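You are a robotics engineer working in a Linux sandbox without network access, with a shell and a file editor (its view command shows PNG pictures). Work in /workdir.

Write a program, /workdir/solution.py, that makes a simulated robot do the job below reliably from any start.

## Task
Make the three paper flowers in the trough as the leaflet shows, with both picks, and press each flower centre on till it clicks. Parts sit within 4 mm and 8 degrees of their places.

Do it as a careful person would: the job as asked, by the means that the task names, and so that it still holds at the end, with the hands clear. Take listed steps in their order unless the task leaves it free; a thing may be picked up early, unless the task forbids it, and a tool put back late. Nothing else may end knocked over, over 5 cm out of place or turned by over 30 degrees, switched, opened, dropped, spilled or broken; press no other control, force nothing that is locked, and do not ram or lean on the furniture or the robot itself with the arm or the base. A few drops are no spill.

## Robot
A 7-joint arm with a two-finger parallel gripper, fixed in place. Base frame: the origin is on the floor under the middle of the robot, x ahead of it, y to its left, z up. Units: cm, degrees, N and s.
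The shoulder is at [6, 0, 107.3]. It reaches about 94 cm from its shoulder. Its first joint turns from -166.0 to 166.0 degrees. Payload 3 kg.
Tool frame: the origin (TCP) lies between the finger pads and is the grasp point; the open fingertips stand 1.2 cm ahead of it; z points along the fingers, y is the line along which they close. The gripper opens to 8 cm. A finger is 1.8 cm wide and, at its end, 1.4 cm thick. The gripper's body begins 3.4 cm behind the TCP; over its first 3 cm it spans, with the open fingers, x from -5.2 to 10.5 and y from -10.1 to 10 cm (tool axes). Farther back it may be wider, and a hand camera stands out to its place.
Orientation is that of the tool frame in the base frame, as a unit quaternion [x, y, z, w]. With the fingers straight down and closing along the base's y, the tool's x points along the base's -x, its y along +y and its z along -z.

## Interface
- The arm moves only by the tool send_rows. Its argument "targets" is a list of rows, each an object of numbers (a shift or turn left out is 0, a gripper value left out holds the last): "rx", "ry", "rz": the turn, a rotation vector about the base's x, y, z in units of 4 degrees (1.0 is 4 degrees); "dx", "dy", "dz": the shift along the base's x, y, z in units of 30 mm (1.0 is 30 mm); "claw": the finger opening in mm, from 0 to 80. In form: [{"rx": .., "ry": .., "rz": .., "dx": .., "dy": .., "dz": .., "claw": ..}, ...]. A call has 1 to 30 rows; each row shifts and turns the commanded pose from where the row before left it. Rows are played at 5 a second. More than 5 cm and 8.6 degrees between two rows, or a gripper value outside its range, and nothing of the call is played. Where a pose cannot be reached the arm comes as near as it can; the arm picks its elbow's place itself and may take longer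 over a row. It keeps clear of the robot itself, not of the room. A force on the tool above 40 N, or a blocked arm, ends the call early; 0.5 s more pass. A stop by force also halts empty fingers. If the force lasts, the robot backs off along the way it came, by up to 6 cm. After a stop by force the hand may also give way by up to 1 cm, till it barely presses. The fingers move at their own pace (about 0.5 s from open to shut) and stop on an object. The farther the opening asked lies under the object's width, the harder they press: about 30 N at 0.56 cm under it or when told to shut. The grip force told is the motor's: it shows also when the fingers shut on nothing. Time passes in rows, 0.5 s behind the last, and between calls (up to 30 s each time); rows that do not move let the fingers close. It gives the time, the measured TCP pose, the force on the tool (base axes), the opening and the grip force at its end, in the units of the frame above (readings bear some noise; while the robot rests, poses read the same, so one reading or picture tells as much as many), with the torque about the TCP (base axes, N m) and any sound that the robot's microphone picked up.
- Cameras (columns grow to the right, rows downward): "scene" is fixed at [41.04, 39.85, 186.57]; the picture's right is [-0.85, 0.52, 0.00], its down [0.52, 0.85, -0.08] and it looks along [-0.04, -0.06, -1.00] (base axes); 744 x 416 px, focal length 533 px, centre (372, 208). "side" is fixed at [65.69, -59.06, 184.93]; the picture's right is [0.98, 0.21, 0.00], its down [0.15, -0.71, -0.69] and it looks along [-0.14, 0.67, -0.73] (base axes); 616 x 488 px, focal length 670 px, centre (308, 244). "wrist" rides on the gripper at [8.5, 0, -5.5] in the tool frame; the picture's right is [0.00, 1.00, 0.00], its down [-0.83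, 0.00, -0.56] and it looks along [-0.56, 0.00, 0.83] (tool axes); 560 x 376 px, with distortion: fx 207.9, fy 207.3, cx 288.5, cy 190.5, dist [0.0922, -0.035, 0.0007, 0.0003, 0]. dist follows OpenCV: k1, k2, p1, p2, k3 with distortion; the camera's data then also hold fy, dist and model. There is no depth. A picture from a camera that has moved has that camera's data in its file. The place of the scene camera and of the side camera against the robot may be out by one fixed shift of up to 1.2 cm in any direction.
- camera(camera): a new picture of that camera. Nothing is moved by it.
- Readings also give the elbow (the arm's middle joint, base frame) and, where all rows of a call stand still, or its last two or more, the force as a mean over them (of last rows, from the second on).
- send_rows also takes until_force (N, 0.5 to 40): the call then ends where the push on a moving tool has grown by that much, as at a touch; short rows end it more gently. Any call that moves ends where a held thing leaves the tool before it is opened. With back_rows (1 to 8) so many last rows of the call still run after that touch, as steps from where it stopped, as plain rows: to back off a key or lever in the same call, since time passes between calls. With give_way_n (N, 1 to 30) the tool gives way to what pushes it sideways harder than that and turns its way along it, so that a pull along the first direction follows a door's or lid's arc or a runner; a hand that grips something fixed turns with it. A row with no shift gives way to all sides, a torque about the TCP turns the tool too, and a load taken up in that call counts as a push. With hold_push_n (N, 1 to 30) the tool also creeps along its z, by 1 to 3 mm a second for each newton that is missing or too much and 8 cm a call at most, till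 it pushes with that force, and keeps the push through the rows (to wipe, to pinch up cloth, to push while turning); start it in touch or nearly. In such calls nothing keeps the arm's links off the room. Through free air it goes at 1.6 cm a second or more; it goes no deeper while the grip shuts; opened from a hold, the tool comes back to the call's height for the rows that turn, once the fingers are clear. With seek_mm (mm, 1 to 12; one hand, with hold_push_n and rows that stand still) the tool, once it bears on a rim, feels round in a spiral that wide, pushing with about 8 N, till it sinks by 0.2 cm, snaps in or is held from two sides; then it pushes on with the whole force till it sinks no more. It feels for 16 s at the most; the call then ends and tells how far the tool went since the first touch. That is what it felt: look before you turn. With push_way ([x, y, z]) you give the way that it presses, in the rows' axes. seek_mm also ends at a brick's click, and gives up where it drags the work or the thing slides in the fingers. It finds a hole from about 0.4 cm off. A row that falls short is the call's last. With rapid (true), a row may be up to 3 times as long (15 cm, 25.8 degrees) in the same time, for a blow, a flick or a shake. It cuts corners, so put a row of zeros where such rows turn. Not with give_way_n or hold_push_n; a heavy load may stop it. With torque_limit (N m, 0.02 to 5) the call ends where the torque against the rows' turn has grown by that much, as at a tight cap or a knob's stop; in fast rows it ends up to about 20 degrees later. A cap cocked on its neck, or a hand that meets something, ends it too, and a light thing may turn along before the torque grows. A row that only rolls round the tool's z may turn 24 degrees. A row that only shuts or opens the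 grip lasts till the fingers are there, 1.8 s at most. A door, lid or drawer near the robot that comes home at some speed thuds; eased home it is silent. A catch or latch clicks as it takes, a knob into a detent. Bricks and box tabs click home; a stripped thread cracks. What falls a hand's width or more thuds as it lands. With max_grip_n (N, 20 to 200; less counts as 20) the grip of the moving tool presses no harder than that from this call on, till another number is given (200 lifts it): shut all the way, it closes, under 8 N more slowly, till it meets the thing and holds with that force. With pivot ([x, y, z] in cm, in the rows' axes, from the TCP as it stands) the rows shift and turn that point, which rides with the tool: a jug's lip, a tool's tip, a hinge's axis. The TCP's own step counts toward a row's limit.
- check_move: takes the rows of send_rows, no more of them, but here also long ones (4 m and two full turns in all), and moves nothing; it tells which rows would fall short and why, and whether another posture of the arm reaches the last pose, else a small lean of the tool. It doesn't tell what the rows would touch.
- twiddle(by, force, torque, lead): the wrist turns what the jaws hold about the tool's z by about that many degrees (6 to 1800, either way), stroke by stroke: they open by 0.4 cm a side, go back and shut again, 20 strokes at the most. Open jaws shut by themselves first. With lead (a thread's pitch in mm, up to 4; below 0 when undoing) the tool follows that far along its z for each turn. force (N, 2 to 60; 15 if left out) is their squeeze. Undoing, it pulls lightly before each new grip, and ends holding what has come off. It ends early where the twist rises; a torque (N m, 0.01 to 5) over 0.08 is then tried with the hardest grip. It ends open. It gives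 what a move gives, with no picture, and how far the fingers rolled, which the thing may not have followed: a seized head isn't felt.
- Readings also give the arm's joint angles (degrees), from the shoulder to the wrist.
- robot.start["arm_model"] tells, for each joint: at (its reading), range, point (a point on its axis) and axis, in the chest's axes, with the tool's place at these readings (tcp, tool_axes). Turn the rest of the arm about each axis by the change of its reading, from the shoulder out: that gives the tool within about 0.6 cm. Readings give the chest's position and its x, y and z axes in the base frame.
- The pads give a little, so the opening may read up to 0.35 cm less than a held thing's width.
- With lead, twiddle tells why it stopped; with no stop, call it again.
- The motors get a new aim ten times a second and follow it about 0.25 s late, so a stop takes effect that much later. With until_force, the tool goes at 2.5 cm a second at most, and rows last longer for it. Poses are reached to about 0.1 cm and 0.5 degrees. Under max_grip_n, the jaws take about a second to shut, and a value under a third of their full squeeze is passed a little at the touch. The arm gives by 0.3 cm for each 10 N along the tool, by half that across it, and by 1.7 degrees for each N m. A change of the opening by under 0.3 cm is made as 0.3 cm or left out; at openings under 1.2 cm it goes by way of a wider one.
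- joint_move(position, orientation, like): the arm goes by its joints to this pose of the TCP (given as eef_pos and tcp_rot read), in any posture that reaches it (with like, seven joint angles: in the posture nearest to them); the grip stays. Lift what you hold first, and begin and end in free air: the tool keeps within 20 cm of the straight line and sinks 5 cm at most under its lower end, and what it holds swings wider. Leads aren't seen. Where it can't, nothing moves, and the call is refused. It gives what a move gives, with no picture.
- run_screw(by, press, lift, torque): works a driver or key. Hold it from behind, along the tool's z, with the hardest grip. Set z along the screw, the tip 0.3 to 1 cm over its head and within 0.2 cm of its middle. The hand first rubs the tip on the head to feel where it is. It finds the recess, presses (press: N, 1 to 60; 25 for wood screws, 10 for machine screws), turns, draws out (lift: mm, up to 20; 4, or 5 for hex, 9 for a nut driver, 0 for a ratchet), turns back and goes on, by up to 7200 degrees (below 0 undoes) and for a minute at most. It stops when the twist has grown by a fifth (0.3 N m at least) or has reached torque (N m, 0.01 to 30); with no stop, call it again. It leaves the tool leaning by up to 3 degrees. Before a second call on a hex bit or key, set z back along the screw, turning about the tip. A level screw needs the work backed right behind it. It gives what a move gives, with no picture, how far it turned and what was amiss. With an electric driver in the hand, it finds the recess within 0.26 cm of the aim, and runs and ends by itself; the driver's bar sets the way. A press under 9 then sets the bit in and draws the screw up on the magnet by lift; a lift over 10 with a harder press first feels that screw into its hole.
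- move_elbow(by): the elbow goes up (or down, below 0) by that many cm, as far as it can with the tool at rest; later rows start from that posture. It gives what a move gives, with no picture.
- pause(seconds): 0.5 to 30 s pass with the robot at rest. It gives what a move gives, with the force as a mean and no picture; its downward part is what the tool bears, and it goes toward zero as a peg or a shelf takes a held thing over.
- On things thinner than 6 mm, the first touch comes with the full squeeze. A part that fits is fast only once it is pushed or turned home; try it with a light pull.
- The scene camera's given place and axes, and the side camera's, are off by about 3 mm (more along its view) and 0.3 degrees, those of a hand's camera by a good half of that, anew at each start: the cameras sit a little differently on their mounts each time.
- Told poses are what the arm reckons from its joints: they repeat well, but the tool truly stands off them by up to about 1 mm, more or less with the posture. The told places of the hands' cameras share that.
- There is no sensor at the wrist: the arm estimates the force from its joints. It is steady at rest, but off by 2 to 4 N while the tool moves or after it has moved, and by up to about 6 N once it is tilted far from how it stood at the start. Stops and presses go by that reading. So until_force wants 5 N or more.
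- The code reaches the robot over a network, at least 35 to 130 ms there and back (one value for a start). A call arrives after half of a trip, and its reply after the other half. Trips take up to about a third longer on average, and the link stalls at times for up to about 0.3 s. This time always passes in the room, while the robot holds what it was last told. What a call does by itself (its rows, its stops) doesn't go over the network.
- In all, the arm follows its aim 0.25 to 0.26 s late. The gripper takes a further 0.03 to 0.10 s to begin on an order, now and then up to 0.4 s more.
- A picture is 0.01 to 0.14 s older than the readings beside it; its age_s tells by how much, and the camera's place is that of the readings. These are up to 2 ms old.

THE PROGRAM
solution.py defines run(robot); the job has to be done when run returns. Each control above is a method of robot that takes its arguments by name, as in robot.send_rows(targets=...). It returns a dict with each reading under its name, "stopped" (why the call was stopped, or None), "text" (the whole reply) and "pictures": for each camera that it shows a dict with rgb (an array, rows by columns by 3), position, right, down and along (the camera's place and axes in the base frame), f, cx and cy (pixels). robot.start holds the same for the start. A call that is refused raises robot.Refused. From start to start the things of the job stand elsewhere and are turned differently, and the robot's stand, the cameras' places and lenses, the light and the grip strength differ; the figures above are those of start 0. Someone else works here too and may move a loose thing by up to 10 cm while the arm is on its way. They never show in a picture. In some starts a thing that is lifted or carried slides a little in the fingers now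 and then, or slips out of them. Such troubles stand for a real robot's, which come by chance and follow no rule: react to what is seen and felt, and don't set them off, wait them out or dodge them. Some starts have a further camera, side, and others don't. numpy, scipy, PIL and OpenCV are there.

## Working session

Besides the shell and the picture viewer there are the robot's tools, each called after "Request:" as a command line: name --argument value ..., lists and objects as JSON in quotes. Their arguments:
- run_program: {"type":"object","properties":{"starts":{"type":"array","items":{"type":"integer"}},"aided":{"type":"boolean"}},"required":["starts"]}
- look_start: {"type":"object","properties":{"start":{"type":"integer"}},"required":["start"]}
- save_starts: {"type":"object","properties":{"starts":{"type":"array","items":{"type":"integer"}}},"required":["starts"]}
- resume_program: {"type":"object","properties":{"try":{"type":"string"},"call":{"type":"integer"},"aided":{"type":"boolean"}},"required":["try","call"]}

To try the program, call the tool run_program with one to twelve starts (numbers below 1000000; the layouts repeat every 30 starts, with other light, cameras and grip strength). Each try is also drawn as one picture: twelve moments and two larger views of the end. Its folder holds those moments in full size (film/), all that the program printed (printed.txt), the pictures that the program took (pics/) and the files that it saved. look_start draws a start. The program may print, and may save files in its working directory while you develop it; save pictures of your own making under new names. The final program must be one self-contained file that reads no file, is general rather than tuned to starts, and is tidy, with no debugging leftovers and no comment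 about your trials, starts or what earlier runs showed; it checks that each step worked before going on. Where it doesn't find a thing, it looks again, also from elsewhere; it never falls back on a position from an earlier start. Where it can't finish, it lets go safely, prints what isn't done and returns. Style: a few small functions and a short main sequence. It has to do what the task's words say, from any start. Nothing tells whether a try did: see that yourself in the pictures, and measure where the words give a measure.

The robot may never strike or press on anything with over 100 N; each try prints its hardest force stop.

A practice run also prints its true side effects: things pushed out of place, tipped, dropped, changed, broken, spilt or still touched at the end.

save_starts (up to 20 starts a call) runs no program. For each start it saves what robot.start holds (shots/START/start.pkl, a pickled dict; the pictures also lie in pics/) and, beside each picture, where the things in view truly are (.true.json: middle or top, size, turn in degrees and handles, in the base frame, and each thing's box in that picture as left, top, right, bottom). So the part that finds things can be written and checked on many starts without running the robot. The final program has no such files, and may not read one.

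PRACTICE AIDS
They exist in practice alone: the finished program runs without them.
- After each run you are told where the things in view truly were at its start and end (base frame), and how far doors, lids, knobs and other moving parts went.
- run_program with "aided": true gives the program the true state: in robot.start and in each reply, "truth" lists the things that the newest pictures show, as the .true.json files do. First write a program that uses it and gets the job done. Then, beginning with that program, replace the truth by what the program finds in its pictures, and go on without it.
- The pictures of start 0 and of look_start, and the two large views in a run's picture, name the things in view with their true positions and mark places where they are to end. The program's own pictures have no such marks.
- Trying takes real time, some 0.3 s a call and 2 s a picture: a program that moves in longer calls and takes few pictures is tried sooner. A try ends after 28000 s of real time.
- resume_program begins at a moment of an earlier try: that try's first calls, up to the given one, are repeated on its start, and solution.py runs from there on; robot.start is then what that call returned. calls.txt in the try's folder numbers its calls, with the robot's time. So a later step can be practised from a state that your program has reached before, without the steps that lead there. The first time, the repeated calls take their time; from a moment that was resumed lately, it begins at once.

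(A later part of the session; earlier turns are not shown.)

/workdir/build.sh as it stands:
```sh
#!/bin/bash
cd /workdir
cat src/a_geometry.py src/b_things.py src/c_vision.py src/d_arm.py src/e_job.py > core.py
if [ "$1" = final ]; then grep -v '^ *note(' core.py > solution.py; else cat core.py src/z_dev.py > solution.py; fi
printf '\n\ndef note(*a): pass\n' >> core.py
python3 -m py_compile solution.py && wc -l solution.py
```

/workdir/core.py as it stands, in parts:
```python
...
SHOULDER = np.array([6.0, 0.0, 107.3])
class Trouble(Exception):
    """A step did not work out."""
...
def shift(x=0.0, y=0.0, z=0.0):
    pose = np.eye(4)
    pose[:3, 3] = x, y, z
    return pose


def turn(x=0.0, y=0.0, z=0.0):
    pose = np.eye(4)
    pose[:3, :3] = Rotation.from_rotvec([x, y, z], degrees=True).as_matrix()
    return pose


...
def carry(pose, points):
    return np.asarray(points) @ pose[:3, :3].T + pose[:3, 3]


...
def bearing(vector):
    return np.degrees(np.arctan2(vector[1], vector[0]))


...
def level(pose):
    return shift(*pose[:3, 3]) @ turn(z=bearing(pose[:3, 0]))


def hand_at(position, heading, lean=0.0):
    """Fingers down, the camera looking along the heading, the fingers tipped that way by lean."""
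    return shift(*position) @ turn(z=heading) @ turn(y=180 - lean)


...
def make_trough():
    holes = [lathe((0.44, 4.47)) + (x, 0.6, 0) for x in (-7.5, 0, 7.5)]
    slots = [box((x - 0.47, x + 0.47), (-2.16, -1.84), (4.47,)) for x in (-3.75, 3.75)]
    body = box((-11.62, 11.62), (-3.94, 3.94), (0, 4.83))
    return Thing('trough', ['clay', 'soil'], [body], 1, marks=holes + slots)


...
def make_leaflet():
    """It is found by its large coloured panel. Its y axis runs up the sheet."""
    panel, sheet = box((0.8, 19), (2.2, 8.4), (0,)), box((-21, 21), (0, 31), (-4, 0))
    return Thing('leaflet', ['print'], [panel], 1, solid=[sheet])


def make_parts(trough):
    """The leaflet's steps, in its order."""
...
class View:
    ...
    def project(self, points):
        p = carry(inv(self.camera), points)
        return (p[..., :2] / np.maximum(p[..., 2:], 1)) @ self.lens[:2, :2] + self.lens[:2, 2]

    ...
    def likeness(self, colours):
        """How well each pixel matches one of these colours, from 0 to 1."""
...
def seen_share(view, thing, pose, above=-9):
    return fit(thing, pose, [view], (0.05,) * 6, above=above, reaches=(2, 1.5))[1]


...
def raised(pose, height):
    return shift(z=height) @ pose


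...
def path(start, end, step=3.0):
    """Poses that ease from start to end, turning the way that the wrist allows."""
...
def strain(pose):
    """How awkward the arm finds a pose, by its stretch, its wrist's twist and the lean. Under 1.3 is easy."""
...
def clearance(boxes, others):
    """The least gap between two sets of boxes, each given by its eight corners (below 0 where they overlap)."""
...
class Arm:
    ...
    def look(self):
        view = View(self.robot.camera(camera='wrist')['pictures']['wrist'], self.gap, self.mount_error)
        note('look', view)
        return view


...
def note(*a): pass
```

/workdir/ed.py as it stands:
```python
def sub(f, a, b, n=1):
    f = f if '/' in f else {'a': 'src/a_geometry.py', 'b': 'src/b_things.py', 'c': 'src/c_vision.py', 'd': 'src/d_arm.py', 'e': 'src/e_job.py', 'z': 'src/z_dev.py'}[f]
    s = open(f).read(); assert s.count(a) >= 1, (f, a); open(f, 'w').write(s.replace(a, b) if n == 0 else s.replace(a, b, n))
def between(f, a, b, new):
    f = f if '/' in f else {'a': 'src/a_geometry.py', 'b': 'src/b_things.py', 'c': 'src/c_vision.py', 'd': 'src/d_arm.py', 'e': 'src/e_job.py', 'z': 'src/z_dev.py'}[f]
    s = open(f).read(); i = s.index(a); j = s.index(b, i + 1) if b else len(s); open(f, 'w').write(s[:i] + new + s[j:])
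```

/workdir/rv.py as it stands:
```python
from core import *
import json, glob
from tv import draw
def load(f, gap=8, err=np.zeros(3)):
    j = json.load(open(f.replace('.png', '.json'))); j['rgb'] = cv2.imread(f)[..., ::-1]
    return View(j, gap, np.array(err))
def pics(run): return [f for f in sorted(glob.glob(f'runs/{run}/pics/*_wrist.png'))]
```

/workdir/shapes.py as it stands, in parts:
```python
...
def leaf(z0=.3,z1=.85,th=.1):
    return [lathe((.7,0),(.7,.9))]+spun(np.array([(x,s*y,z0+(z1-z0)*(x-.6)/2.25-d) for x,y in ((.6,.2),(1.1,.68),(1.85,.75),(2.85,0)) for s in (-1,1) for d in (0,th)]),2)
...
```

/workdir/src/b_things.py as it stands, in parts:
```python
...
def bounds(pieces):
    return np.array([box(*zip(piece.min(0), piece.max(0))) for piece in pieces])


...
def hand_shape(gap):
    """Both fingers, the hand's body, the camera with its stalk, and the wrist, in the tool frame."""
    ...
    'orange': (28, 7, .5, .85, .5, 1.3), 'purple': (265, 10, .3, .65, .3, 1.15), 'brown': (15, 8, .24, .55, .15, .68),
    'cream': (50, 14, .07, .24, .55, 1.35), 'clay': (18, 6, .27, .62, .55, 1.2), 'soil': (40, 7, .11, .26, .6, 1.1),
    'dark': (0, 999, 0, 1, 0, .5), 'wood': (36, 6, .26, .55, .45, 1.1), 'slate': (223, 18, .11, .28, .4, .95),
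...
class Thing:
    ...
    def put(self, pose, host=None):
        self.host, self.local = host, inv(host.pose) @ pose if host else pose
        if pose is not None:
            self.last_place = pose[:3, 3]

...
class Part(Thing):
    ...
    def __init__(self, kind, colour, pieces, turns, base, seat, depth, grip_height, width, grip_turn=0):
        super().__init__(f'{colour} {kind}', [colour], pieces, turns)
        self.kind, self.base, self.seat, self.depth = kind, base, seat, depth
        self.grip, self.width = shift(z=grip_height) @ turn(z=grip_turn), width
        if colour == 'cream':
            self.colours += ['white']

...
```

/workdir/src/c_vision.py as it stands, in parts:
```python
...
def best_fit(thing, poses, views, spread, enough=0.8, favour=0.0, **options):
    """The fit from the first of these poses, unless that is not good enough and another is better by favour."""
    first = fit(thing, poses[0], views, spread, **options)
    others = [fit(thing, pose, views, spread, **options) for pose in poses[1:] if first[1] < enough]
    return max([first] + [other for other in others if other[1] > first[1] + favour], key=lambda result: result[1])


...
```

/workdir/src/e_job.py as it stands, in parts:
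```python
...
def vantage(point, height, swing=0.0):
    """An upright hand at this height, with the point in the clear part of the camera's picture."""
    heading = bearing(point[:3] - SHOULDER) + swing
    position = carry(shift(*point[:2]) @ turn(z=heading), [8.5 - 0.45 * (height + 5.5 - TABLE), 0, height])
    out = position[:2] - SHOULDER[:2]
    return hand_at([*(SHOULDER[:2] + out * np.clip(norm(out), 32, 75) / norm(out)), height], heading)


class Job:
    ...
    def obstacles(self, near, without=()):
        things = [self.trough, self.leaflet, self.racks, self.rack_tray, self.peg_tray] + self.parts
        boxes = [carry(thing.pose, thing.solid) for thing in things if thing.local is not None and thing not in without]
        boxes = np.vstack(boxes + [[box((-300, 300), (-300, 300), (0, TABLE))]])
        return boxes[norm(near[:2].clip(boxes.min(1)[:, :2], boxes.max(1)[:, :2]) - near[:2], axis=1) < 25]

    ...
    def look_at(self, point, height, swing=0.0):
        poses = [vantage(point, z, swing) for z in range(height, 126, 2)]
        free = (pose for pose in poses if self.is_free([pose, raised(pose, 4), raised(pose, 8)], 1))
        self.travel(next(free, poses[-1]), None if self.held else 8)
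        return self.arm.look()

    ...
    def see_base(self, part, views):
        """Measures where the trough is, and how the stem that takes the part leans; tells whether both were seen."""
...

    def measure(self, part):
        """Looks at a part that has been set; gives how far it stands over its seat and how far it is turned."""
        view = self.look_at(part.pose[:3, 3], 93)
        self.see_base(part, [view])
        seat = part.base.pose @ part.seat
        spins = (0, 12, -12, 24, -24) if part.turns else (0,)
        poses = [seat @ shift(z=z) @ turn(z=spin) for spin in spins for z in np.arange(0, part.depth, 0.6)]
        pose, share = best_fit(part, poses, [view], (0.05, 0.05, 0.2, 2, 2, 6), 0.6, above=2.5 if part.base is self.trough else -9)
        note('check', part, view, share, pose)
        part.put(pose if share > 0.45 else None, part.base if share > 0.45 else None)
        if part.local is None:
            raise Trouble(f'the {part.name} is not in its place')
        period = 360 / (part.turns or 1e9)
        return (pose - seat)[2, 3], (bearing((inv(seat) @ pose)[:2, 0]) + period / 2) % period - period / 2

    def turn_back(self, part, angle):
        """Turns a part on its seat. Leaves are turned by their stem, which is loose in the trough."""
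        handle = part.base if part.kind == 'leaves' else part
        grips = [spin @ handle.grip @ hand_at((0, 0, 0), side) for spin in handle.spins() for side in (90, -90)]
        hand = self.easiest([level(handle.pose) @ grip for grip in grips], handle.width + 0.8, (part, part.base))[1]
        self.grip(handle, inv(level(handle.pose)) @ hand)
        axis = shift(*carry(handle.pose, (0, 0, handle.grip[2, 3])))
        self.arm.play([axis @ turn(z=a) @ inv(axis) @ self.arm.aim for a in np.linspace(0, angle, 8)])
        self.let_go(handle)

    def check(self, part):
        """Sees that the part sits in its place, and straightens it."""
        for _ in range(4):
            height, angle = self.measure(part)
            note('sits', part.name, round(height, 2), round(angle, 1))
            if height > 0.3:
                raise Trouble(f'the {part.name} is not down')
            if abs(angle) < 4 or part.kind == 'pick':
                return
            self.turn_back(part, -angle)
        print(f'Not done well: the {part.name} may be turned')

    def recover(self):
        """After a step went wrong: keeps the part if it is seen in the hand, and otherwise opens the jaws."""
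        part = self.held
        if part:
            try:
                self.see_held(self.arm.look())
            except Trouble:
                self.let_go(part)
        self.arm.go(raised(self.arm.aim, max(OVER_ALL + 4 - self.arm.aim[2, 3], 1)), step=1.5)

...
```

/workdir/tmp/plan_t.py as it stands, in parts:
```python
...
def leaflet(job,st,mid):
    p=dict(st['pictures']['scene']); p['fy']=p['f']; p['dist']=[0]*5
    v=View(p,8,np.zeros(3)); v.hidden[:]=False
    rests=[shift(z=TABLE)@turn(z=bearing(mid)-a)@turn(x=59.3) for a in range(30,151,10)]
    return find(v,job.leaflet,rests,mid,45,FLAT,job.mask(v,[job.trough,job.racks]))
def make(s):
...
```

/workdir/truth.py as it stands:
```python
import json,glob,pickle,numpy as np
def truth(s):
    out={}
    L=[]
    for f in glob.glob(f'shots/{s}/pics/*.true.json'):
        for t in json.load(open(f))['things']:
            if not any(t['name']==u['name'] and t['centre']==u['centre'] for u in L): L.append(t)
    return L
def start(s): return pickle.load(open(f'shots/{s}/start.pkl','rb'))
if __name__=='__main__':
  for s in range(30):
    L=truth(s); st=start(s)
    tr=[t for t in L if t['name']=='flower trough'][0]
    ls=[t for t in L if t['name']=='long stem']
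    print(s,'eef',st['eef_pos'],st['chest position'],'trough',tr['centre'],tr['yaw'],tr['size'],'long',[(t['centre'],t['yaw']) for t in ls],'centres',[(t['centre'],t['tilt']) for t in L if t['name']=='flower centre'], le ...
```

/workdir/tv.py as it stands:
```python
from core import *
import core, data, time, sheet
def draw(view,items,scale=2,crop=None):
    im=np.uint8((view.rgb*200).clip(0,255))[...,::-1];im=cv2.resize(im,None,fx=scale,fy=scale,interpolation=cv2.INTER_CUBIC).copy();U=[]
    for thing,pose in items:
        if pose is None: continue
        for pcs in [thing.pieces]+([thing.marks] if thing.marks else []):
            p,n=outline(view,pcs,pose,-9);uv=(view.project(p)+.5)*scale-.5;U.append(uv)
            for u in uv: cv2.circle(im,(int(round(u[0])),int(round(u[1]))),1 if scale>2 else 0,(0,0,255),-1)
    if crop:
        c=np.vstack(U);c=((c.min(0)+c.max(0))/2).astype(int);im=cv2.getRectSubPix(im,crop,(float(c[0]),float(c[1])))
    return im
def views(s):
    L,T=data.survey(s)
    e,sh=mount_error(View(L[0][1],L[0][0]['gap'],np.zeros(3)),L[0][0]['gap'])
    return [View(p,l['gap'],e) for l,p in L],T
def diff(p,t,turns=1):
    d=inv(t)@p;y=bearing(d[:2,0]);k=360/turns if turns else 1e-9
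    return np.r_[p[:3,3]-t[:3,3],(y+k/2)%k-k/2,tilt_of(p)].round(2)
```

```bash
cd /workdir && cat > tmp/v1.py <<'E'
import sys; sys.path.insert(0,'/workdir')
from core import *
import rv
np.set_printoptions(suppress=True, precision=2, linewidth=200)
P = rv.pics('034_start9'); err=[-0.26,0.04,0.16]
part = make_parts(make_trough())[-1]
ims=[]
for k in (187,188,189,190,241,242,243,244):
    v = rv.load(P[k], 8 if k<243 else 2.4, err); p = shift(91.92,15.33,75.28) if k<240 else shift(88.5,14.5,75.3)
    u,w = np.int32(v.project(carry(p,part.middle))); r=40
    pad = lambda a: cv2.copyMakeBorder(a, r,r,r,r, cv2.BORDER_CONSTANT)[w:w+2*r, u:u+2*r]
    a = pad(np.uint8((v.rgb*200).clip(0,255))[...,::-1].copy()); b = pad(np.uint8(v.likeness(['cream'])*255)); c = pad(np.uint8(v.likeness(['white'])*255))
    ims.append(np.vstack([a, np.dstack([c,b,b])]))
    print(k, v.hsv[w,u], seen_share(v, part, p))
cv2.imwrite('tmp/v.png', cv2.resize(np.vstack([np.hstack(ims[:4]),np.hstack(ims[4:])]),None,fx=3.2,fy=3.2,interpolation=cv2.INTER_CUBIC))
E
./build.sh; python3 tmp/v1.py
```

```text
1239 solution.py
187 [46.1   0.07  1.1 ] 0.9523809523809523
188 [51.09  0.1   0.97] 0.9523809523809523
189 [165.46   0.02   0.2 ] 0.5279893514368543
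190 [235.72   0.06   0.47] 0.5534748484135191
241 [48.12  0.11  0.83] 0.7435040772926095
242 [47.91  0.11  0.88] 0.5833460507740513
243 [47.98  0.12  0.75] 0.5775858309231626
244 [46.5   0.21  0.57] 0.2003692342057701
```

View /workdir/tmp/v.png

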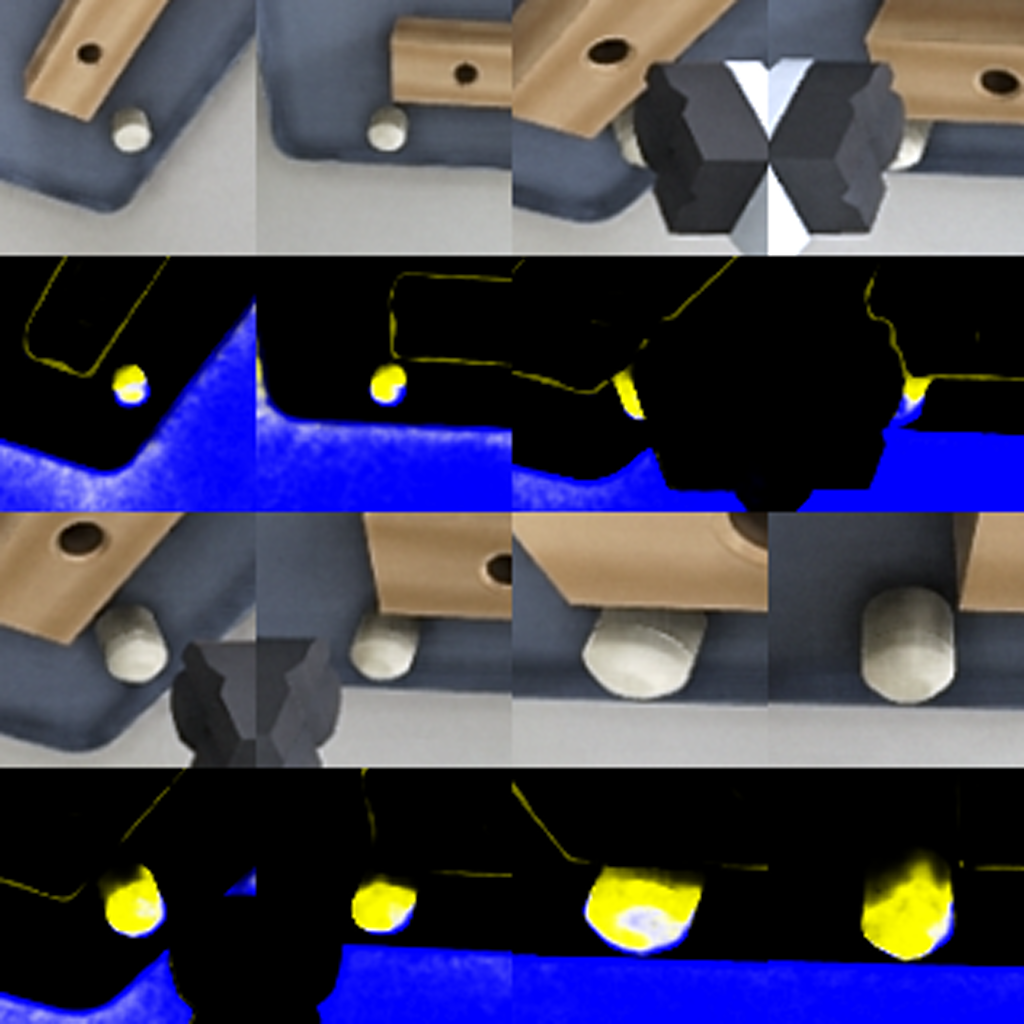

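```bash
cd /workdir && python3 - <<'E'
from ed import *
sub('b', "'cream': (50, 14, .07, .24, .55, 1.35)", "'cream': (50, 14, .07, .24, .36, 1.35)")
sub('e', '''    out = position[:2] - SHOULDER[:2]
    return hand_at([*(SHOULDER[:2] + out * np.clip(norm(out), 32, 75) / norm(out)), height], heading)
''', '''    out = position[:2] - SHOULDER[:2]
    reach = np.clip(norm(out), 32, 75)
    return hand_at([*(SHOULDER[:2] + out * reach / norm(out)), max(height, 82 + norm(out) - reach)], heading)
''')
E
awk '/TROUBLE the green leaves is not/,0' runs/034_start3/log.txt | grep -vE '^    #.*gap [0-9.]+ [0-9.]+$' | cut -c1-170 | head -20; ls runs/034_start3/d05[6-9]*
```

```text
TROUBLE the green leaves is not in the hand
 p55 held green leaves 0.00 [-0.18  0.    0.95] change [-0.23  0.   -0.32] [ -0. -20.  -0.] 
 p57 found green leaves 0.56 [25.37 49.84 75.56] yaw 5.0 tilt 3.1 | err [-0.05 -0.08  0.13] yaw -1.0 true tilt 180
 p59 close green leaves 0.97 [25.4  49.87 76.47] yaw 5.8 tilt 177.5 | err [ 0.01 -0.01  0.09] yaw -0.2 true tilt 180
#219 PLAN green leaves 35.00 None
#219 PLAN green leaves 35.00 None
#219 PLAN green leaves 35.00 None
#219 PLAN green leaves 35.00 None
#219 PLAN green leaves 35.00 None
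#219 PLAN green leaves 35.00 None
TROUBLE no room to take the green leaves
 p61 found green leaves 0.52 [25.41 49.9  75.38] yaw 5.7 tilt 3.6 | err [ 0.01 -0.03 -0.05] yaw -0.3 true tilt 180
 p63 close green leaves 0.97 [25.41 49.86 76.54] yaw 5.9 tilt 177.5 | err [ 0.02 -0.02  0.17] yaw -0.1 true tilt 180
#231 PLAN green leaves 35.00 None
#231 PLAN green leaves 35.00 None
#231 PLAN green leaves 35.00 None
#231 PLAN green leaves 35.00 None
#231 PLAN green leaves 35.00 None
#231 PLAN green leaves 35.00 None
TROUBLE no room to take the green leaves
runs/034_start3/d059_close_green_leaves.jpg
```

View /workdir/runs/034_start3/d059_close_green_leaves.jpg

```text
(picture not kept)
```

```bash
cd /workdir && grep -n -B12 -A4 "#201 " runs/034_start3/log.txt | cut -c1-200; grep -c . runs/034_start3/calls.txt 2>/dev/null; ls runs/034_start3 | grep -v '^d'; grep -h -B3 "thud" runs/0{24,25,26,27,34}*/log.txt | cut -c1-160
```

```text
262-    #189 t246 n15 [20.63 47.31 91.67] h140 e[ 0.05 -0.01 -0.03] F[1.6, -1.0, 1.8] gap 3.7 0.0
263-    #190 t248 n4 [20.6  47.34 81.55] h140 e[ 0.02  0.02 -0.05] F[0.6, -0.4, 1.5] gap 3.7 0.1
264- p51 close green leaves 0.99 [25.1  52.66 76.3 ] yaw 139.6 tilt 0.3 | err [ 0.1  -0.04  0.08] yaw -0.4 true tilt 0
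265-    #192 t249 n3 [25.19 52.72 81.55] h140 e[ 0.07  0.06 -0.05] F[-0.3, -2.4, -1.2] gap 3.7 0.0
266-    #193 t250 n1 [25.14 52.68 81.55] h140 e[ 0.02  0.02 -0.05] F[-0.7, -2.1, -1.5] gap 3.7 0.1
267- p52 close green leaves 0.96 [25.1  52.72 76.24] yaw 139.5 tilt 0.4 | err [0.1  0.01 0.01] yaw -0.5 true tilt 0
268-    #195 t251 n1 [25.14 52.76 79.48] h140 e[ 0.03  0.05 -0.06] F[-0.1, -1.9, 1.9] gap 2.18 0.1
269-    #196 t252 n3 [25.17 52.72 77.52] h140 e[ 0.06  0.01 -0.02] F[-0.5, -0.6, 1.7] gap 2.18 0.0
270-    #197 t255 n9 [25.09 52.74 77.52] h140 e[-0.02  0.03 -0.02] F[0.7, -0.7, 1.9] gap 2.18 0.0
271-    #198 t256 n1 [25.1  52.73 77.51] h140 e[-0.01  0.02 -0.03] F[1.2, -0.8, 1.7] gap 1.32 18.8
272- p53 rest green leaves 1.00 [0.05 0.   1.27] change [0.04 0.   0.  ] | err [ 0.04 -0.11  0.01] yaw -0.1 true tilt 0
273-    #200 t258 n4 [25.12 52.73 80.51] h140 e[ 0.01  0.02 -0.03] F[1.0, -2.6, -0.8] gap 1.32 18.7
274:    #201 t259 n4 [25.1  52.75 89.42] h140 e[0. 0. 0.] F[-0.3, -1.0, 2.4] gap 0.69 0.0 stopped in row 3: the held thing left the tool; the commanded pose is now the measured one
275-    #202 t260 n1 [25.12 52.73 91.74] h140 e[ 0.01  0.02 -0.03] F[1.0, -0.6, -0.1] gap 0.38 0.0
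276-    #203 t265 n26 [54.88 33.94 91.78] h11 e[-0.03  0.04  0.  ] F[0.1, -1.6, 1.5] gap 0.38 0.0
277- p54 held green leaves 0.00 [-0.18  0.    1.25] change [-0.23  0.   -0.02] [ -0. -20.  -0.] 
278-TROUBLE the green leaves is not in the hand
305
calls.txt
film
film.png
log.txt
pics
printed.txt
solution.py
    #233 t318 n1 [17.46 58.43 77.63] h150 e[-0.06  0.02 -0.01] F[-0.3, 0.9, 0.2] gap 1.32 20.3
 p64 rest green leaves 0.93 [ 0.12 -0.    1.29] change [ 0.07 -0.    0.  ] | err [ 0.27 -0.03  0.12] yaw -0.3 true tilt 0
    #235 t320 n4 [17.38 58.41 80.59] h150 e[-0.14 -0.   -0.05] F[-1.9, -0.5, -0.9] gap 1.32 19.5
    #236 t321 n4 [17.48 58.37 91.83] h150 e[0. 0. 0.] F[-0.2, 1.4, -1.9] gap 0.75 0.1 heard: thud stopped in row 4: the held thing left the tool; the commanded 
--
 p30 rest light brown stem 0.73 [-0.02  0.01  7.96] change [-0.03  0.01 -0.  ] | err [ 0.05 -0.02 -0.06] yaw 0.0 true tilt 0
    #108 t150 n4 [68.99 30.77 86.43] h60 e[-0.01 -0.01  0.04] F[-0.9, -1.0, -2.7] gap 0.62 22.4
    #109 t152 n5 [69.04 30.76 98.55] h60 e[ 0.04 -0.02  0.09] F[-0.8, 0.1, -2.2] gap 0.62 21.9
    #110 t153 n11 [54.47 30.77 98.5 ] h64 e[0. 0. 0.] F[0.0, 1.1, -1.9] gap 0.0 33.2 heard: thud stopped in row 6: the held thing left the tool; the commanded p
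```

```bash
cd /workdir && for s in 0 9 16 21; do echo == $s; grep -E "check (green|.*ring)|sits (green|.*ring)" runs/034_start$s/log.txt | awk '/check/{c=$0} /sits/{split(c,a,"|"); print $2,$3,$4,$5, "|", a[2]}' ; done; grep -B1 -A14 "sits green leaves 0.01 -6.9" runs/034_start21/log.txt | cut -c1-150 | grep -v '^    #'
```

```text
== 0
green leaves -0.09 2.6 |  err [ 0.17  0.06 -0.21] yaw -0.5 true tilt 0
green leaves 0.01 3.5 |  err [ 0.01 -0.05  0.06] yaw -0.0 true tilt 0
green leaves -0.04 0.7 |  err [ 0.06 -0.09  0.02] yaw -0.6 true tilt 0
pink ring -0.14 -0.3 |  err [ 0.11 -0.01 -0.12] yaw -0.3 true tilt 3
yellow ring -0.14 0.2 |  err [0.05 0.04 0.01] yaw -0.3 true tilt 3
blue ring -0.17 -0.1 |  err [ 0.06 -0.06  0.04] yaw -0.3 true tilt 3
white ring -0.18 0.3 |  err [ 0.08 -0.01 -0.24] yaw 0.3 true tilt 2
orange ring -0.13 0.4 |  err [ 0.02 -0.07 -0.03] yaw -0.1 true tilt 2
purple ring -0.17 -0.3 |  err [ 0.1  -0.1  -0.02] yaw -1.6 true tilt 2
== 9
green leaves -0.04 -0.4 |  err [0.03 0.01 0.04] yaw -0.3 true tilt 0
green leaves -0.01 6.6 |  err [ 0.   -0.06  0.07] yaw -2.0 true tilt 0
green leaves -0.01 0.5 |  err [ 0.01 -0.06  0.07] yaw -1.1 true tilt 0
green leaves 0.01 -1.4 |  err [-0.03 -0.02  0.16] yaw -2.0 true tilt 0
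pink ring -0.21 -0.2 |  err [-0.    0.05  0.05] yaw -0.1 true tilt 3
yellow ring -0.17 -0.9 |  err [-0.07 -0.01  0.06] yaw -0.7 true tilt 3
blue ring -0.11 0.0 |  err [0.02 0.18 0.08] yaw -0.6 true tilt 3
white ring -0.12 -0.9 |  err [-0.11 -0.    0.14] yaw -0.7 true tilt 2
orange ring -0.14 8.7 |  err [-0.04  0.02  0.  ] yaw -0.0 true tilt 2
orange ring -0.16 -0.1 |  err [ 0.01  0.04 -0.  ] yaw -0.8 true tilt 2
purple ring -0.13 0.4 |  err [-0.13  0.12  0.1 ] yaw -0.2 true tilt 3
== 16
green leaves -0.02 -0.1 |  err [-0.01 -0.02  0.03] yaw -0.3 true tilt 0
green leaves -0.05 0.4 |  err [ 0.03 -0.02 -0.  ] yaw -0.5 true tilt 0
green leaves 0.06 -0.9 |  err [-0.07 -0.11  0.14] yaw 0.9 true tilt 0
pink ring -0.16 0.2 |  err [-0.03 -0.04  0.01] yaw -0.0 true tilt 3
yellow ring -0.15 1.8 |  err [ 0.   -0.07  0.02] yaw -0.0 true tilt 3
blue ring -0.13 -0.6 |  err [ 0.01 -0.02  0.05] yaw 0.2 true tilt 3
white ring -0.19 0.1 |  err [ 0.01 -0.05 -0.09] yaw -0.1 true tilt 2
orange ring -0.14 2.7 |  err [ 0.   -0.11 -0.03] yaw 0.9 true tilt 2
purple ring -0.17 2.0 |  err [ 0.07 -0.06 -0.06] yaw 2.8 true tilt 2
== 21
green leaves -0.03 -0.9 |  err [ 0.04 -0.08 -0.06] yaw -0.9 true tilt 0
green leaves 0.01 -6.9 |  err [ 0.03 -0.1  -0.01] yaw -0.3 true tilt 0
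green leaves -0.08 0.2 |  err [ 0.1  -0.06 -0.04] yaw -1.1 true tilt 0
green leaves 0.06 3.7 |  err [ 0.06 -0.07 -0.04] yaw -0.4 true tilt 0
pink ring -0.14 -0.8 |  err [ 0.08 -0.16 -0.05] yaw -0.9 true tilt 3
yellow ring -0.12 1.7 |  err [ 0.13 -0.14  0.05] yaw -0.8 true tilt 3
blue ring -0.07 1.2 |  err [ 0.11 -0.04 -0.07] yaw -0.8 true tilt 3
white ring -0.05 3.8 |  err [ 0.02 -0.16  0.01] yaw -0.2 true tilt 3
orange ring -0.43 0.9 |  err [ 0.3   0.16 -0.26] yaw -0.5 true tilt 3
purple ring -0.08 0.8 |  err [ 0.12 -0.06 -0.13] yaw -0.3 true tilt 2
 p61 check green leaves 0.85 [49.53 37.09 81.02] yaw -113.3 tilt 0.6 | err [ 0.03 -0.1  -0.01] yaw -0.3 true tilt 0
sits green leaves 0.01 -6.9
 p62 close dark green stem 0.96 [49.56 36.97 77.  ] yaw -126.4 tilt 0.9 | err [ 0.12 -0.16 -0.1 ] yaw -0.0 true tilt 0
 p63 close dark green stem 0.88 [49.61 37.02 77.08] yaw -126.3 tilt 0.2 | err [ 0.11 -0.17 -0.02] yaw -0.0 true tilt 0
```

```bash
cd /workdir && python3 - <<'E'
from ed import *
between('e', "    def measure(self, part):", "    def turn_back", '''    def measure(self, part):
        """Looks at a part that has been set, and notes how far it is turned; gives its height over its seat."""
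        view = self.look_at(part.pose[:3, 3], 93)
        self.see_base(part, [view])
        seat, above = part.base.pose @ part.seat, 2.5 if part.base is self.trough else -9
        spins = (0, 12, -12, 24, -24) if part.turns else (0,)
        poses = [seat @ shift(z=z) @ turn(z=spin) for spin in spins for z in np.arange(0, part.depth, 0.6)]
        pose, share = best_fit(part, poses, [view], (0.05, 0.05, 0.2, 2, 2, 6), 0.6, above=above)
        note('check', part, view, share, pose)
        if share < 0.45:
            part.put(None)
            raise Trouble(f'the {part.name} is not in its place')
        part.put(pose, part.base)
        period = 360 / (part.turns or 1e9)
        part.angle = (bearing((inv(seat) @ pose)[:2, 0]) + period / 2) % period - period / 2
        return (pose - seat)[2, 3]

    def flower_angle(self, stem):
        """How far a flower is turned as a whole. Its large ring shows how it has turned since the last look."""
        leaves, large, small = [part for part in self.done if part.base is stem]
        before = large.angle
        self.measure(large)
        for part in leaves, small:
            part.angle += large.angle - before
        return (max(leaves.angle, large.angle, small.angle) + min(leaves.angle, large.angle, small.angle)) / 2

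''')
between('e', "    def check(self, part):", "    def recover", '''    def check(self, part):
        """Sees that the part sits in its place, and straightens it. Pressing a centre on may turn its flower."""
        for _ in range(4):
            height = self.measure(part)
            if height > 0.3:
                raise Trouble(f'the {part.name} is not down')
            angle = self.flower_angle(part.base) if part.kind == 'centre' else part.angle
            note('sits', part.name, round(height, 2), round(angle, 1))
            if abs(angle) < {'pick': 90, 'ring': 4}.get(part.kind, 2.5):
                return
            self.turn_back(part, -angle)
        print(f'Not done well: the {part.name} may be turned')

''')
sub('b', "self.grip, self.width = shift(z=grip_height) @ turn(z=grip_turn), width", "self.grip, self.width, self.angle = shift(z=grip_height) @ turn(z=grip_turn), width, 0.0")
E
grep -E "yellow centre|^table" runs/034_start21/log.txt | head -5 | cut -c1-330; ls runs/034_start21/d*yellow_centre* | head -3
```

```text
table [49.04 37.19 75.  ] yaw -126.4 tilt 0.0 [65.41 42.66 75.  ] yaw -49.0 tilt 59.3 [71.04  8.25 75.  ] yaw 135.2 tilt 0.0 [30.76 52.64 75.01] yaw 134.1 tilt 0.0 [ 0.2  -0.06 -0.2 ]
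 p142 found yellow centre 0.50 [81.94 28.35 75.62] yaw 9.5 tilt 90.0 | err [ 0.17 -0.24 -0.18] yaw 0.0 true tilt 87
 p144 close yellow centre 1.00 [82.12 28.42 75.72] yaw -1.7 tilt 90.1 | err [ 0.19 -0.18 -0.08] yaw -0.0 true tilt 87
#522 PLAN yellow centre 35.00 None
#522 PLAN yellow centre 35.00 None
runs/034_start21/d142_found_yellow_centre.jpg
runs/034_start21/d144_close_yellow_centre.jpg
runs/034_start21/d146_found_yellow_centre.jpg
```

View /workdir/runs/034_start21/film.png

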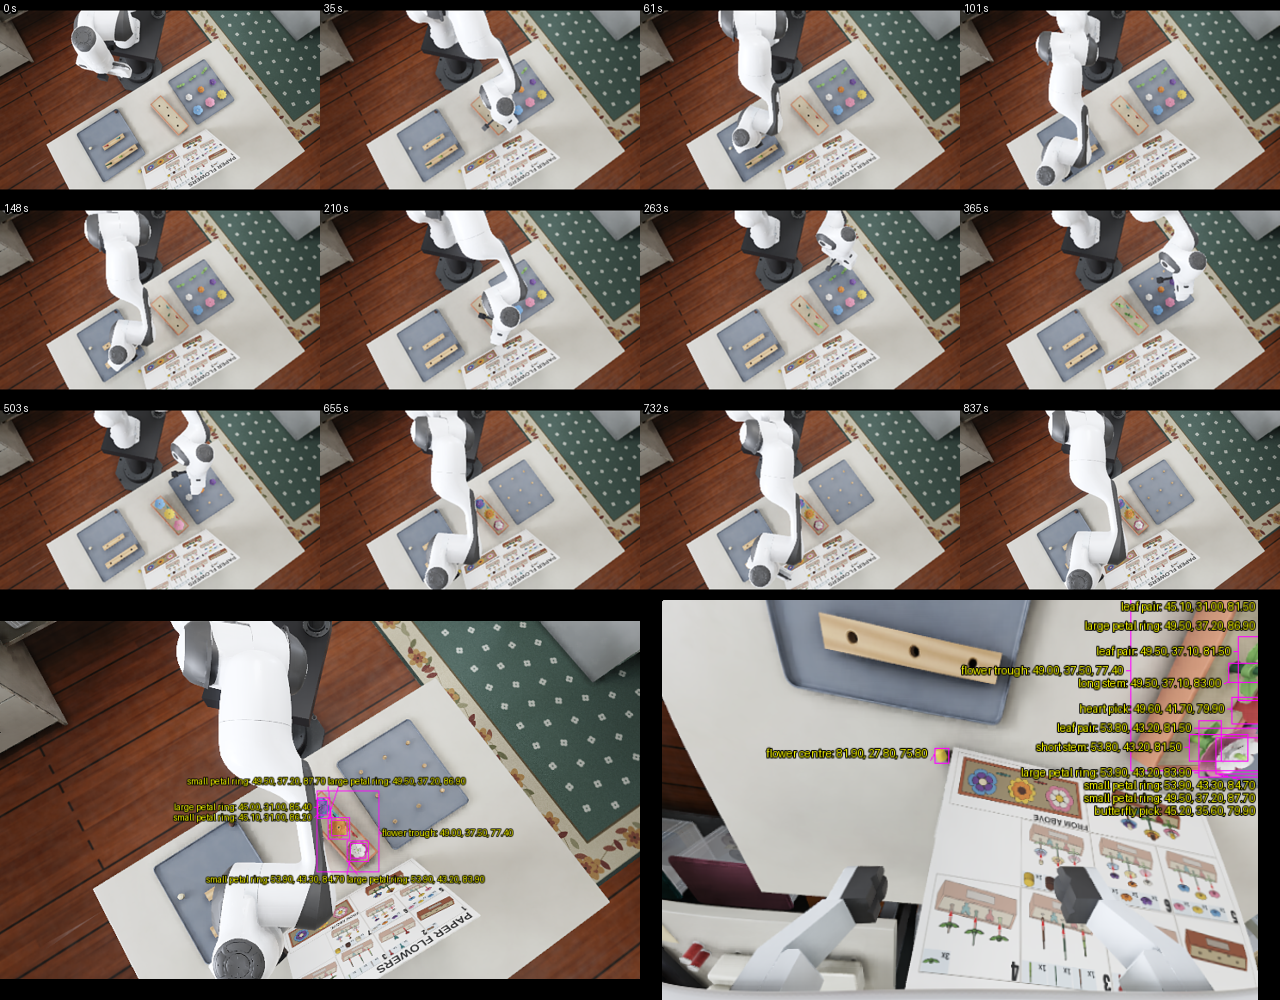

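View /workdir/runs/034_start21/d144_close_yellow_centre.jpg

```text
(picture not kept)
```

```bash
cd /workdir && cat tmp/plan_t.py; grep "yellow centre" runs/034_start21/log.txt | grep -v PLAN | cut -c1-130 | head -12
```

```text
import sys; sys.path.insert(0,'.')
from core import *
import core, pickle, time
from truth import start
np.set_printoptions(suppress=True,precision=1)
C={0:[(157,249),(214,112),(64,106)],1:[(329,154),(468,179),(348,89)],2:[(605,152),(777,190),(615,81)],3:[(833,96),(981,170),(934,46)],4:[(1158,194),(1282,258),(1126,201)],
5:[(1441,135),(1510,187),(1472,182)],6:[(68,391),(212,433),(101,332)],7:[(341,450),(464,488),(360,435)],8:[(647,356),(735,400),(648,459)],9:[(885,411),(983,410),(872,349)],10:[(1194,452),(1237,408),(1207,398)],
11:[(1416,445),(1521,332),(1419,394)],12:[(91,699),(205,717),(176,741)],13:[(325,759),(454,766),(328,646)],14:[(597,705),(772,757),(652,711)],15:[(909,774),(943,792),(961,753)],16:[(1168,623),None,(1205,728)],
17:[(1487,756),(1521,763),(1450,676)],18:[(127,1043),(198,884),(59,1009)],19:[(319,922),(461,962),(387,985)],20:[(587,943),(745,999),(662,877)],21:[(955,837),(993,1048),(858,991)],22:[(1142,967),(1243,934),(1121,911)],
23:[(1453,990),(1546,1008),(1382,997)],24:[(167,1299),(197,1220),(68,1253)],25:[(356,1224),(489,1187),(398,1244)],26:[(607,1257),None,(675,1238)],27:[(940,1296),(997,1151),(907,1301)],28:[(1133,1182),(1262,1233),(1145,1238)],29:[(1472,1259),(1510,1295),(1447,1299)]}
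L=pickle.load(open('tmp/lay.pkl','rb'))
class R:
    n=0
    def __init__(s,st): s.start=st
    def check_move(s,targets): R.n+=1; return {}
def leaflet(job,st,mid):
    p=dict(st['pictures']['scene']); p['fy']=p['f']; p['dist']=[0]*5
    v=View(p,8,np.zeros(3)); v.hidden[:]=False
    rests=[shift(z=TABLE)@turn(z=bearing(mid)-a)@turn(x=59.3) for a in range(30,151,10)]
    return find(v,job.leaflet,rests,mid,45,FLAT,job.mask(v,[job.trough,job.racks]))
def make(s):
    st=start(s); job=Job(R(st)); d=L[s]
    job.racks.put(d['racks']); job.rack_tray.put(d['racks']); job.trough.put(d['trough'])
    if 'leaflet' not in d: d['leaflet']=leaflet(job,st,d['trough'][:3,3])
    job.leaflet.put(d['leaflet'][1])
    xy=[None if c is None else np.array([(c[0]-s%6*264)/6-22,(c[1]-s//6*264)/6-28,0]) for c in C[s]]
    off=(carry(inv(d['racks']),d['yellow']['centre'])-xy[0])*[1,1,0] if d['yellow'] else 0
    for p,c in zip(job.parts[-3:],xy):
        if c is not None:
            c=c+off; c[2]=0.5*(abs(c[0])<13 and abs(c[1])<15); p.put(d['racks']@shift(*c))
    if s==21: p=job.parts[-3]; p.put(shift(*d['yellow']['centre'])@turn(z=A21)@turn(x=90)@shift(z=-0.8))
    return job
A21=164
if __name__=='__main__':
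  core.note=lambda w,*a: out.append('%.1f%s'%(a[1][0],'' if a[1][1] is None else '/%d'%round(180-tilt_of(a[1][1])))) if w=='plan' else None
  for s in map(int,sys.argv[1:]):
    job=make(s); out=[]; t=time.time(); R.n=0
    for p in job.parts:
        if p.kind=='centre' and p.local is not None:
            if job.plan_grasp(p) is None:
                job.tray_place=L[s]['racks'][:3,3]; job.travel=job.arm.go=job.arm.jaws=lambda *a,**k: None
                try: job.make_room(p); out.append('moved'+str(job.racks.pose[:2,3]-job.tray_place[:2]))
                except Trouble: out.append('FAIL')
        p.put(p.base.pose@p.seat,p.base)
    print(s,'%.2f'%L[s]['leaflet'][0],out,R.n,'%.0fs'%(time.time()-t))
  pickle.dump(L,open('tmp/lay.pkl','wb'))
 p142 found yellow centre 0.50 [81.94 28.35 75.62] yaw 9.5 tilt 90.0 | err [ 0.17 -0.24 -0.18] yaw 0.0 true tilt 87
 p144 close yellow centre 1.00 [82.12 28.42 75.72] yaw -1.7 tilt 90.1 | err [ 0.19 -0.18 -0.08] yaw -0.0 true tilt 87
TROUBLE no room to take the yellow centre
 p146 found yellow centre 0.46 [82.19 28.38 75.75] yaw -18.0 tilt 90.0 | err [ 0.04 -0.19 -0.05] yaw -0.0 true tilt 87
 p148 close yellow centre 1.00 [82.09 28.45 75.76] yaw -11.0 tilt 90.0 | err [ 0.04 -0.14 -0.04] yaw -0.0 true tilt 87
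TROUBLE no room to take the yellow centre
 p150 found yellow centre 0.44 [82.17 28.37 75.78] yaw -13.9 tilt 90.0 | err [ 0.07 -0.2  -0.02] yaw -0.0 true tilt 87
 p152 close yellow centre 0.98 [82.08 28.4  75.94] yaw -14.5 tilt 90.0 | err [-0.02 -0.17  0.14] yaw 0.0 true tilt 87
TROUBLE no room to take the yellow centre
 p154 found yellow centre 0.43 [81.67 26.97 75.97] yaw 162.4 tilt 90.0 | err [ 0.01 -0.06  0.17] yaw 0.0 true tilt 87
 p156 close yellow centre 1.00 [82.05 28.42 75.84] yaw -6.5 tilt 90.1 | err [ 0.06 -0.18  0.04] yaw -0.0 true tilt 87
TROUBLE no room to take the yellow centre
```

```bash
cd /workdir && ./build.sh && cat > tmp/s21.py <<'E'
import sys; sys.path.insert(0,'.'); sys.path.insert(0,'tmp')
from plan_t import *
job = make(21)
job.leaflet.put(shift(65.41,42.66,75)@turn(z=-49)@turn(x=59.3))
for p in job.parts[:14]: p.put(p.base.pose@p.seat,p.base)
part = job.parts[14]; mid = np.array([81.95,27.75,75.8])
print(carry(inv(job.leaflet.pose), mid), carry(inv(level(job.leaflet.pose)), mid))
obs = job.obstacles(mid, (part,))[:]
body = bounds(hand_shape(2.4))
res=[]
for h in range(-70,200,10):
  for lean in (-43,-35,-28,-21,-14,-7,0,7,14,22):
    for roll in (-20,-15,-10,-5,0,5,10,15,20):
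        hand = hand_at(mid, h, lean)@turn(roll)
        for dx in (-0.6,0,0.6):
            hd = hand@shift(dx,0,0)
            low = carry(hd, np.vstack(hand_shape(2.4)[:2]))[:,2].min()
            hd = raised(hd, 75.2-low)
            st = strain(hd)
            if st>25: continue
            room = clearance(np.vstack([carry(raised(hd,z),body) for z in (0.3,2,4)]), obs)
            room2 = clearance(np.vstack([carry(hd@shift(z=-z),body) for z in (0.3,2,4)]), obs)
            res.append((max(room,room2),room,room2,st,h,lean,roll,dx))
res.sort(reverse=True)
for r in [r for r in res if r[3]<6][:12]: print(np.round(r,1))
print()
for r in res[:8]: print(np.round(r,1))
E
python3 tmp/s21.py; ls shots/21/pics shots/*/pics/*side.png | head -30
```

```text
1252 solution.py
[22.1  2.1 -1.9] [22.1  2.7  0.8]
[-1.2 -1.3 -1.2  1.4 80.  22.  20.   0.6]
[ -1.3  -1.3  -1.3   5.2 140.   14.   20.    0. ]
[ -1.4  -1.4  -1.4   4.5 -50.  -14.  -20.   -0.6]
[ -1.4  -1.4  -1.4   2.5 130.   14.   20.    0.6]
[-1.4 -1.4 -1.4  1.2 70.  22.  15.   0.6]
[-1.4 -1.4 -1.5  1.3 70.  22.  20.   0.6]
[ -1.5  -1.5  -1.5   4.5 -50.   -7.  -15.   -0.6]
[-1.5 -1.5 -1.5  1.1 60.  22.  10.   0.6]
[-1.5 -1.5 -1.5  1.1 40.  22.   0.   0.6]
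[-1.5 -1.5 -1.5  1.1 50.  22.   5.   0.6]
[-1.5 -1.5 -1.6  1.2 60.  22.  15.   0.6]
[-1.6 -1.6 -1.6  1.1 60.  14.  20.   0.6]

[ -0.5  -0.5  -0.5  23.6 -50.  -28.  -15.   -0.6]
[ -0.7  -0.7  -0.7  23.2 -40.  -21.  -15.    0. ]
[ -0.7  -0.8  -0.7   7.8 -40.  -14.  -20.   -0.6]
[ -0.7  -0.8  -0.7  14.7 -50.  -21.  -15.   -0.6]
[ -0.8  -0.8  -0.9  15.7 -40.  -21.  -20.   -0.6]
[ -0.8  -0.8  -0.9  24.7 -40.  -28.  -20.    0. ]
[ -0.8  -0.8  -0.9  13.5 -40.  -21.  -20.    0. ]
[ -0.8  -1.   -0.8  21.6 -50.  -28.  -15.    0. ]
shots/0/pics/000_side.png
shots/1/pics/000_side.png
shots/10/pics/000_side.png
shots/11/pics/000_side.png
shots/12/pics/000_side.png
shots/13/pics/000_side.png
shots/14/pics/000_side.png
shots/15/pics/000_side.png
shots/16/pics/000_side.png
shots/17/pics/000_side.png
shots/18/pics/000_side.png
shots/19/pics/000_side.png
shots/2/pics/000_side.png
shots/20/pics/000_side.png
shots/21/pics/000_side.png
shots/22/pics/000_side.png
shots/23/pics/000_side.png
shots/24/pics/000_side.png
shots/25/pics/000_side.png
shots/26/pics/000_side.png
shots/27/pics/000_side.png
shots/28/pics/000_side.png
shots/29/pics/000_side.png
shots/3/pics/000_side.png
shots/4/pics/000_side.png
shots/5/pics/000_side.png
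shots/6/pics/000_side.png
shots/7/pics/000_side.png
shots/8/pics/000_side.png
shots/9/pics/000_side.png
```

```bash
cd /workdir && cat > tmp/v21.py <<'E'
import sys; sys.path.insert(0,'/workdir')
from core import *
import rv
P = rv.pics('034_start21'); err=[0.2,-0.06,-0.2]
L = shift(65.41,42.66,75)@turn(z=-49)@turn(x=59.3); leaf = make_leaflet()
ims=[]
for k in (141,142,143,144):
    v = rv.load(P[k], 8, err)
    im = cv2.resize(np.uint8((v.rgb*200).clip(0,255))[...,::-1],None,fx=2,fy=2,interpolation=cv2.INTER_CUBIC).copy()
    c = np.int32(v.project(carry(L, leaf.solid[0]))*2)
    for a in range(8):
        for b in (1,2,4):
            if a&b==0: cv2.line(im, tuple(map(int,c[a])), tuple(map(int,c[a|b])), (0,0,255),1)
    u,w = np.int32(v.project(np.array([81.95,27.75,75.8]))*2); r=180
    ims.append(cv2.copyMakeBorder(im, r,r,r,r, cv2.BORDER_CONSTANT)[w:w+2*r, u:u+2*r])
s = cv2.imread('shots/21/pics/000_side.png'); s=cv2.resize(s,(720*616//488,720))
cv2.imwrite('tmp/v.png', np.hstack([np.vstack([np.hstack(ims[:2]),np.hstack(ims[2:])]), s]))
E
python3 tmp/v21.py
```

```text
(no output)
```

View /workdir/tmp/v.png

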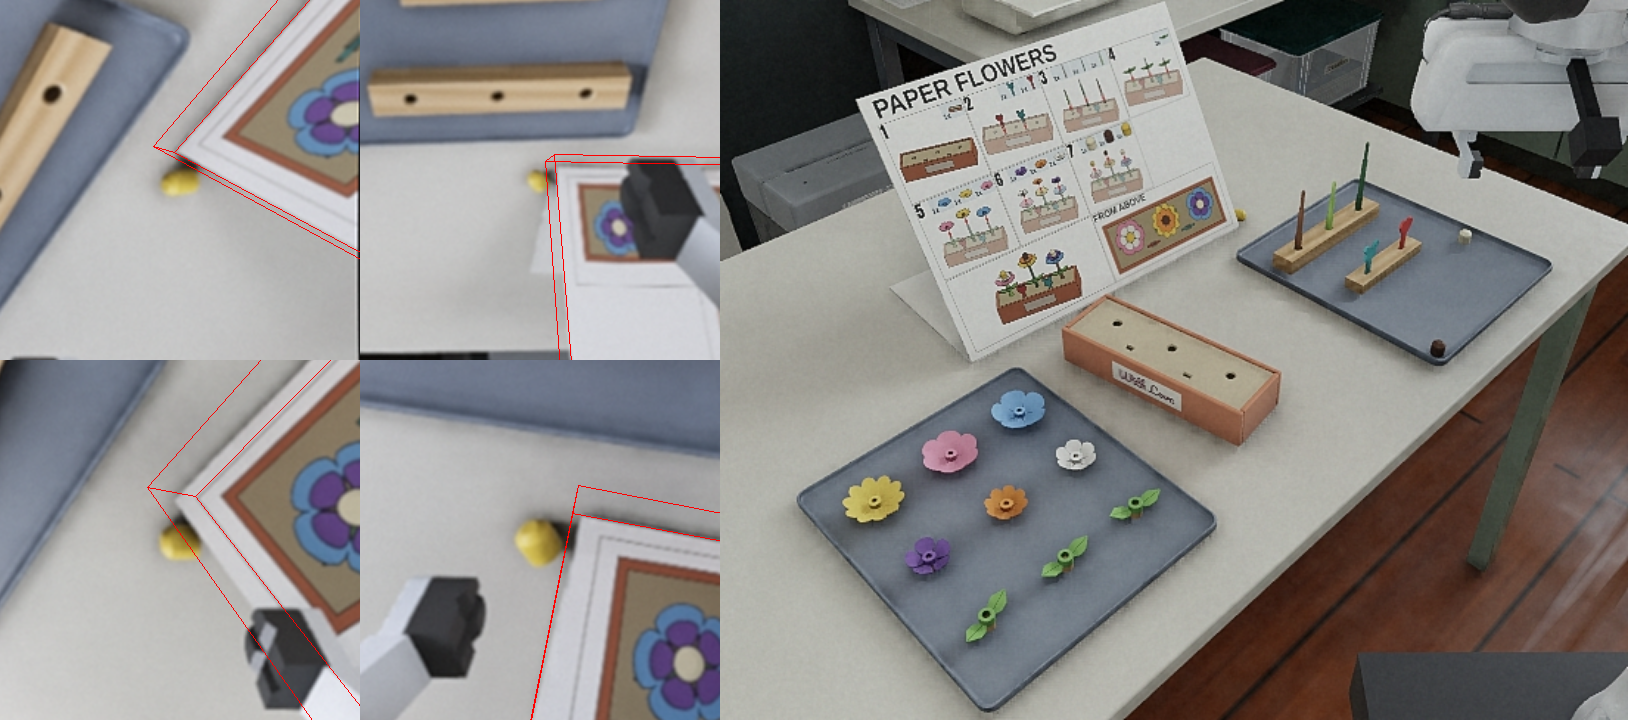

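```bash
cd /workdir && sed -i 's/^part = job.parts\[14\]/job.leaflet.solid = np.array([box((-21,21),(0,31),(-0.4,0)), carry(turn(x=-59.3), box((-21,21),(0,14),(0,0.3)))])\npart = job.parts[14]/' tmp/s21.py && sed -i 's/for lean in (-43,-35,-28,-21,-14,-7,0,7,14,22)/for lean in (-50,-43,-35,-28,-21,-14,-7,0,7,14,22,26)/; s/for roll in (-20,-15,-10,-5,0,5,10,15,20)/for roll in (-24,-20,-15,-10,-5,0,5,10,15,20,24)/' tmp/s21.py && python3 tmp/s21.py
```

```text
[22.1  2.1 -1.9] [22.1  2.7  0.8]
[ -0.8  -0.8  -0.9   4.8 -40.  -14.  -24.   -0.6]
[ -0.9  -0.9  -0.9   3.4 140.   14.   24.    0.6]
[-0.9 -1.3 -0.9  1.2 50.  22.  10.   0.6]
[ -1.   -1.3  -1.    5.7 190.  -28.   24.   -0.6]
[ -1.   -1.3  -1.    5.3 190.  -21.   24.   -0.6]
[ -1.   -1.3  -1.    1.2  30.   22.  -10.    0.6]
[ -1.   -1.1  -1.    2.6 140.   14.   24.    0. ]
[ -1.   -1.1  -1.    4.1 -40.  -14.  -24.    0. ]
[ -1.   -1.2  -1.    1.5  20.   22.  -20.    0.6]
[ -1.1  -1.3  -1.1   1.6  10.   22.  -24.    0.6]
[-1.1 -1.4 -1.1  1.4 70.  22.  24.   0. ]
[ -1.1  -1.5  -1.1   1.6  20.   22.  -24.    0. ]

[ -0.5  -0.5  -0.5  23.6 -50.  -28.  -15.   -0.6]
[ -0.7  -0.7  -0.7  23.2 -40.  -21.  -15.    0. ]
[ -0.7  -0.8  -0.7   7.8 -40.  -14.  -20.   -0.6]
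[ -0.7  -0.8  -0.7  14.7 -50.  -21.  -15.   -0.6]
[ -0.7  -0.7  -0.9  21.2 -30.  -21.  -24.   -0.6]
[ -0.8  -0.8  -0.9  15.7 -40.  -21.  -20.   -0.6]
[ -0.8  -0.8  -0.9   4.8 -40.  -14.  -24.   -0.6]
[ -0.8  -0.8  -0.9  24.7 -40.  -28.  -20.    0. ]
```

```bash
cd /workdir && ./build.sh
```

```text
1252 solution.py
```

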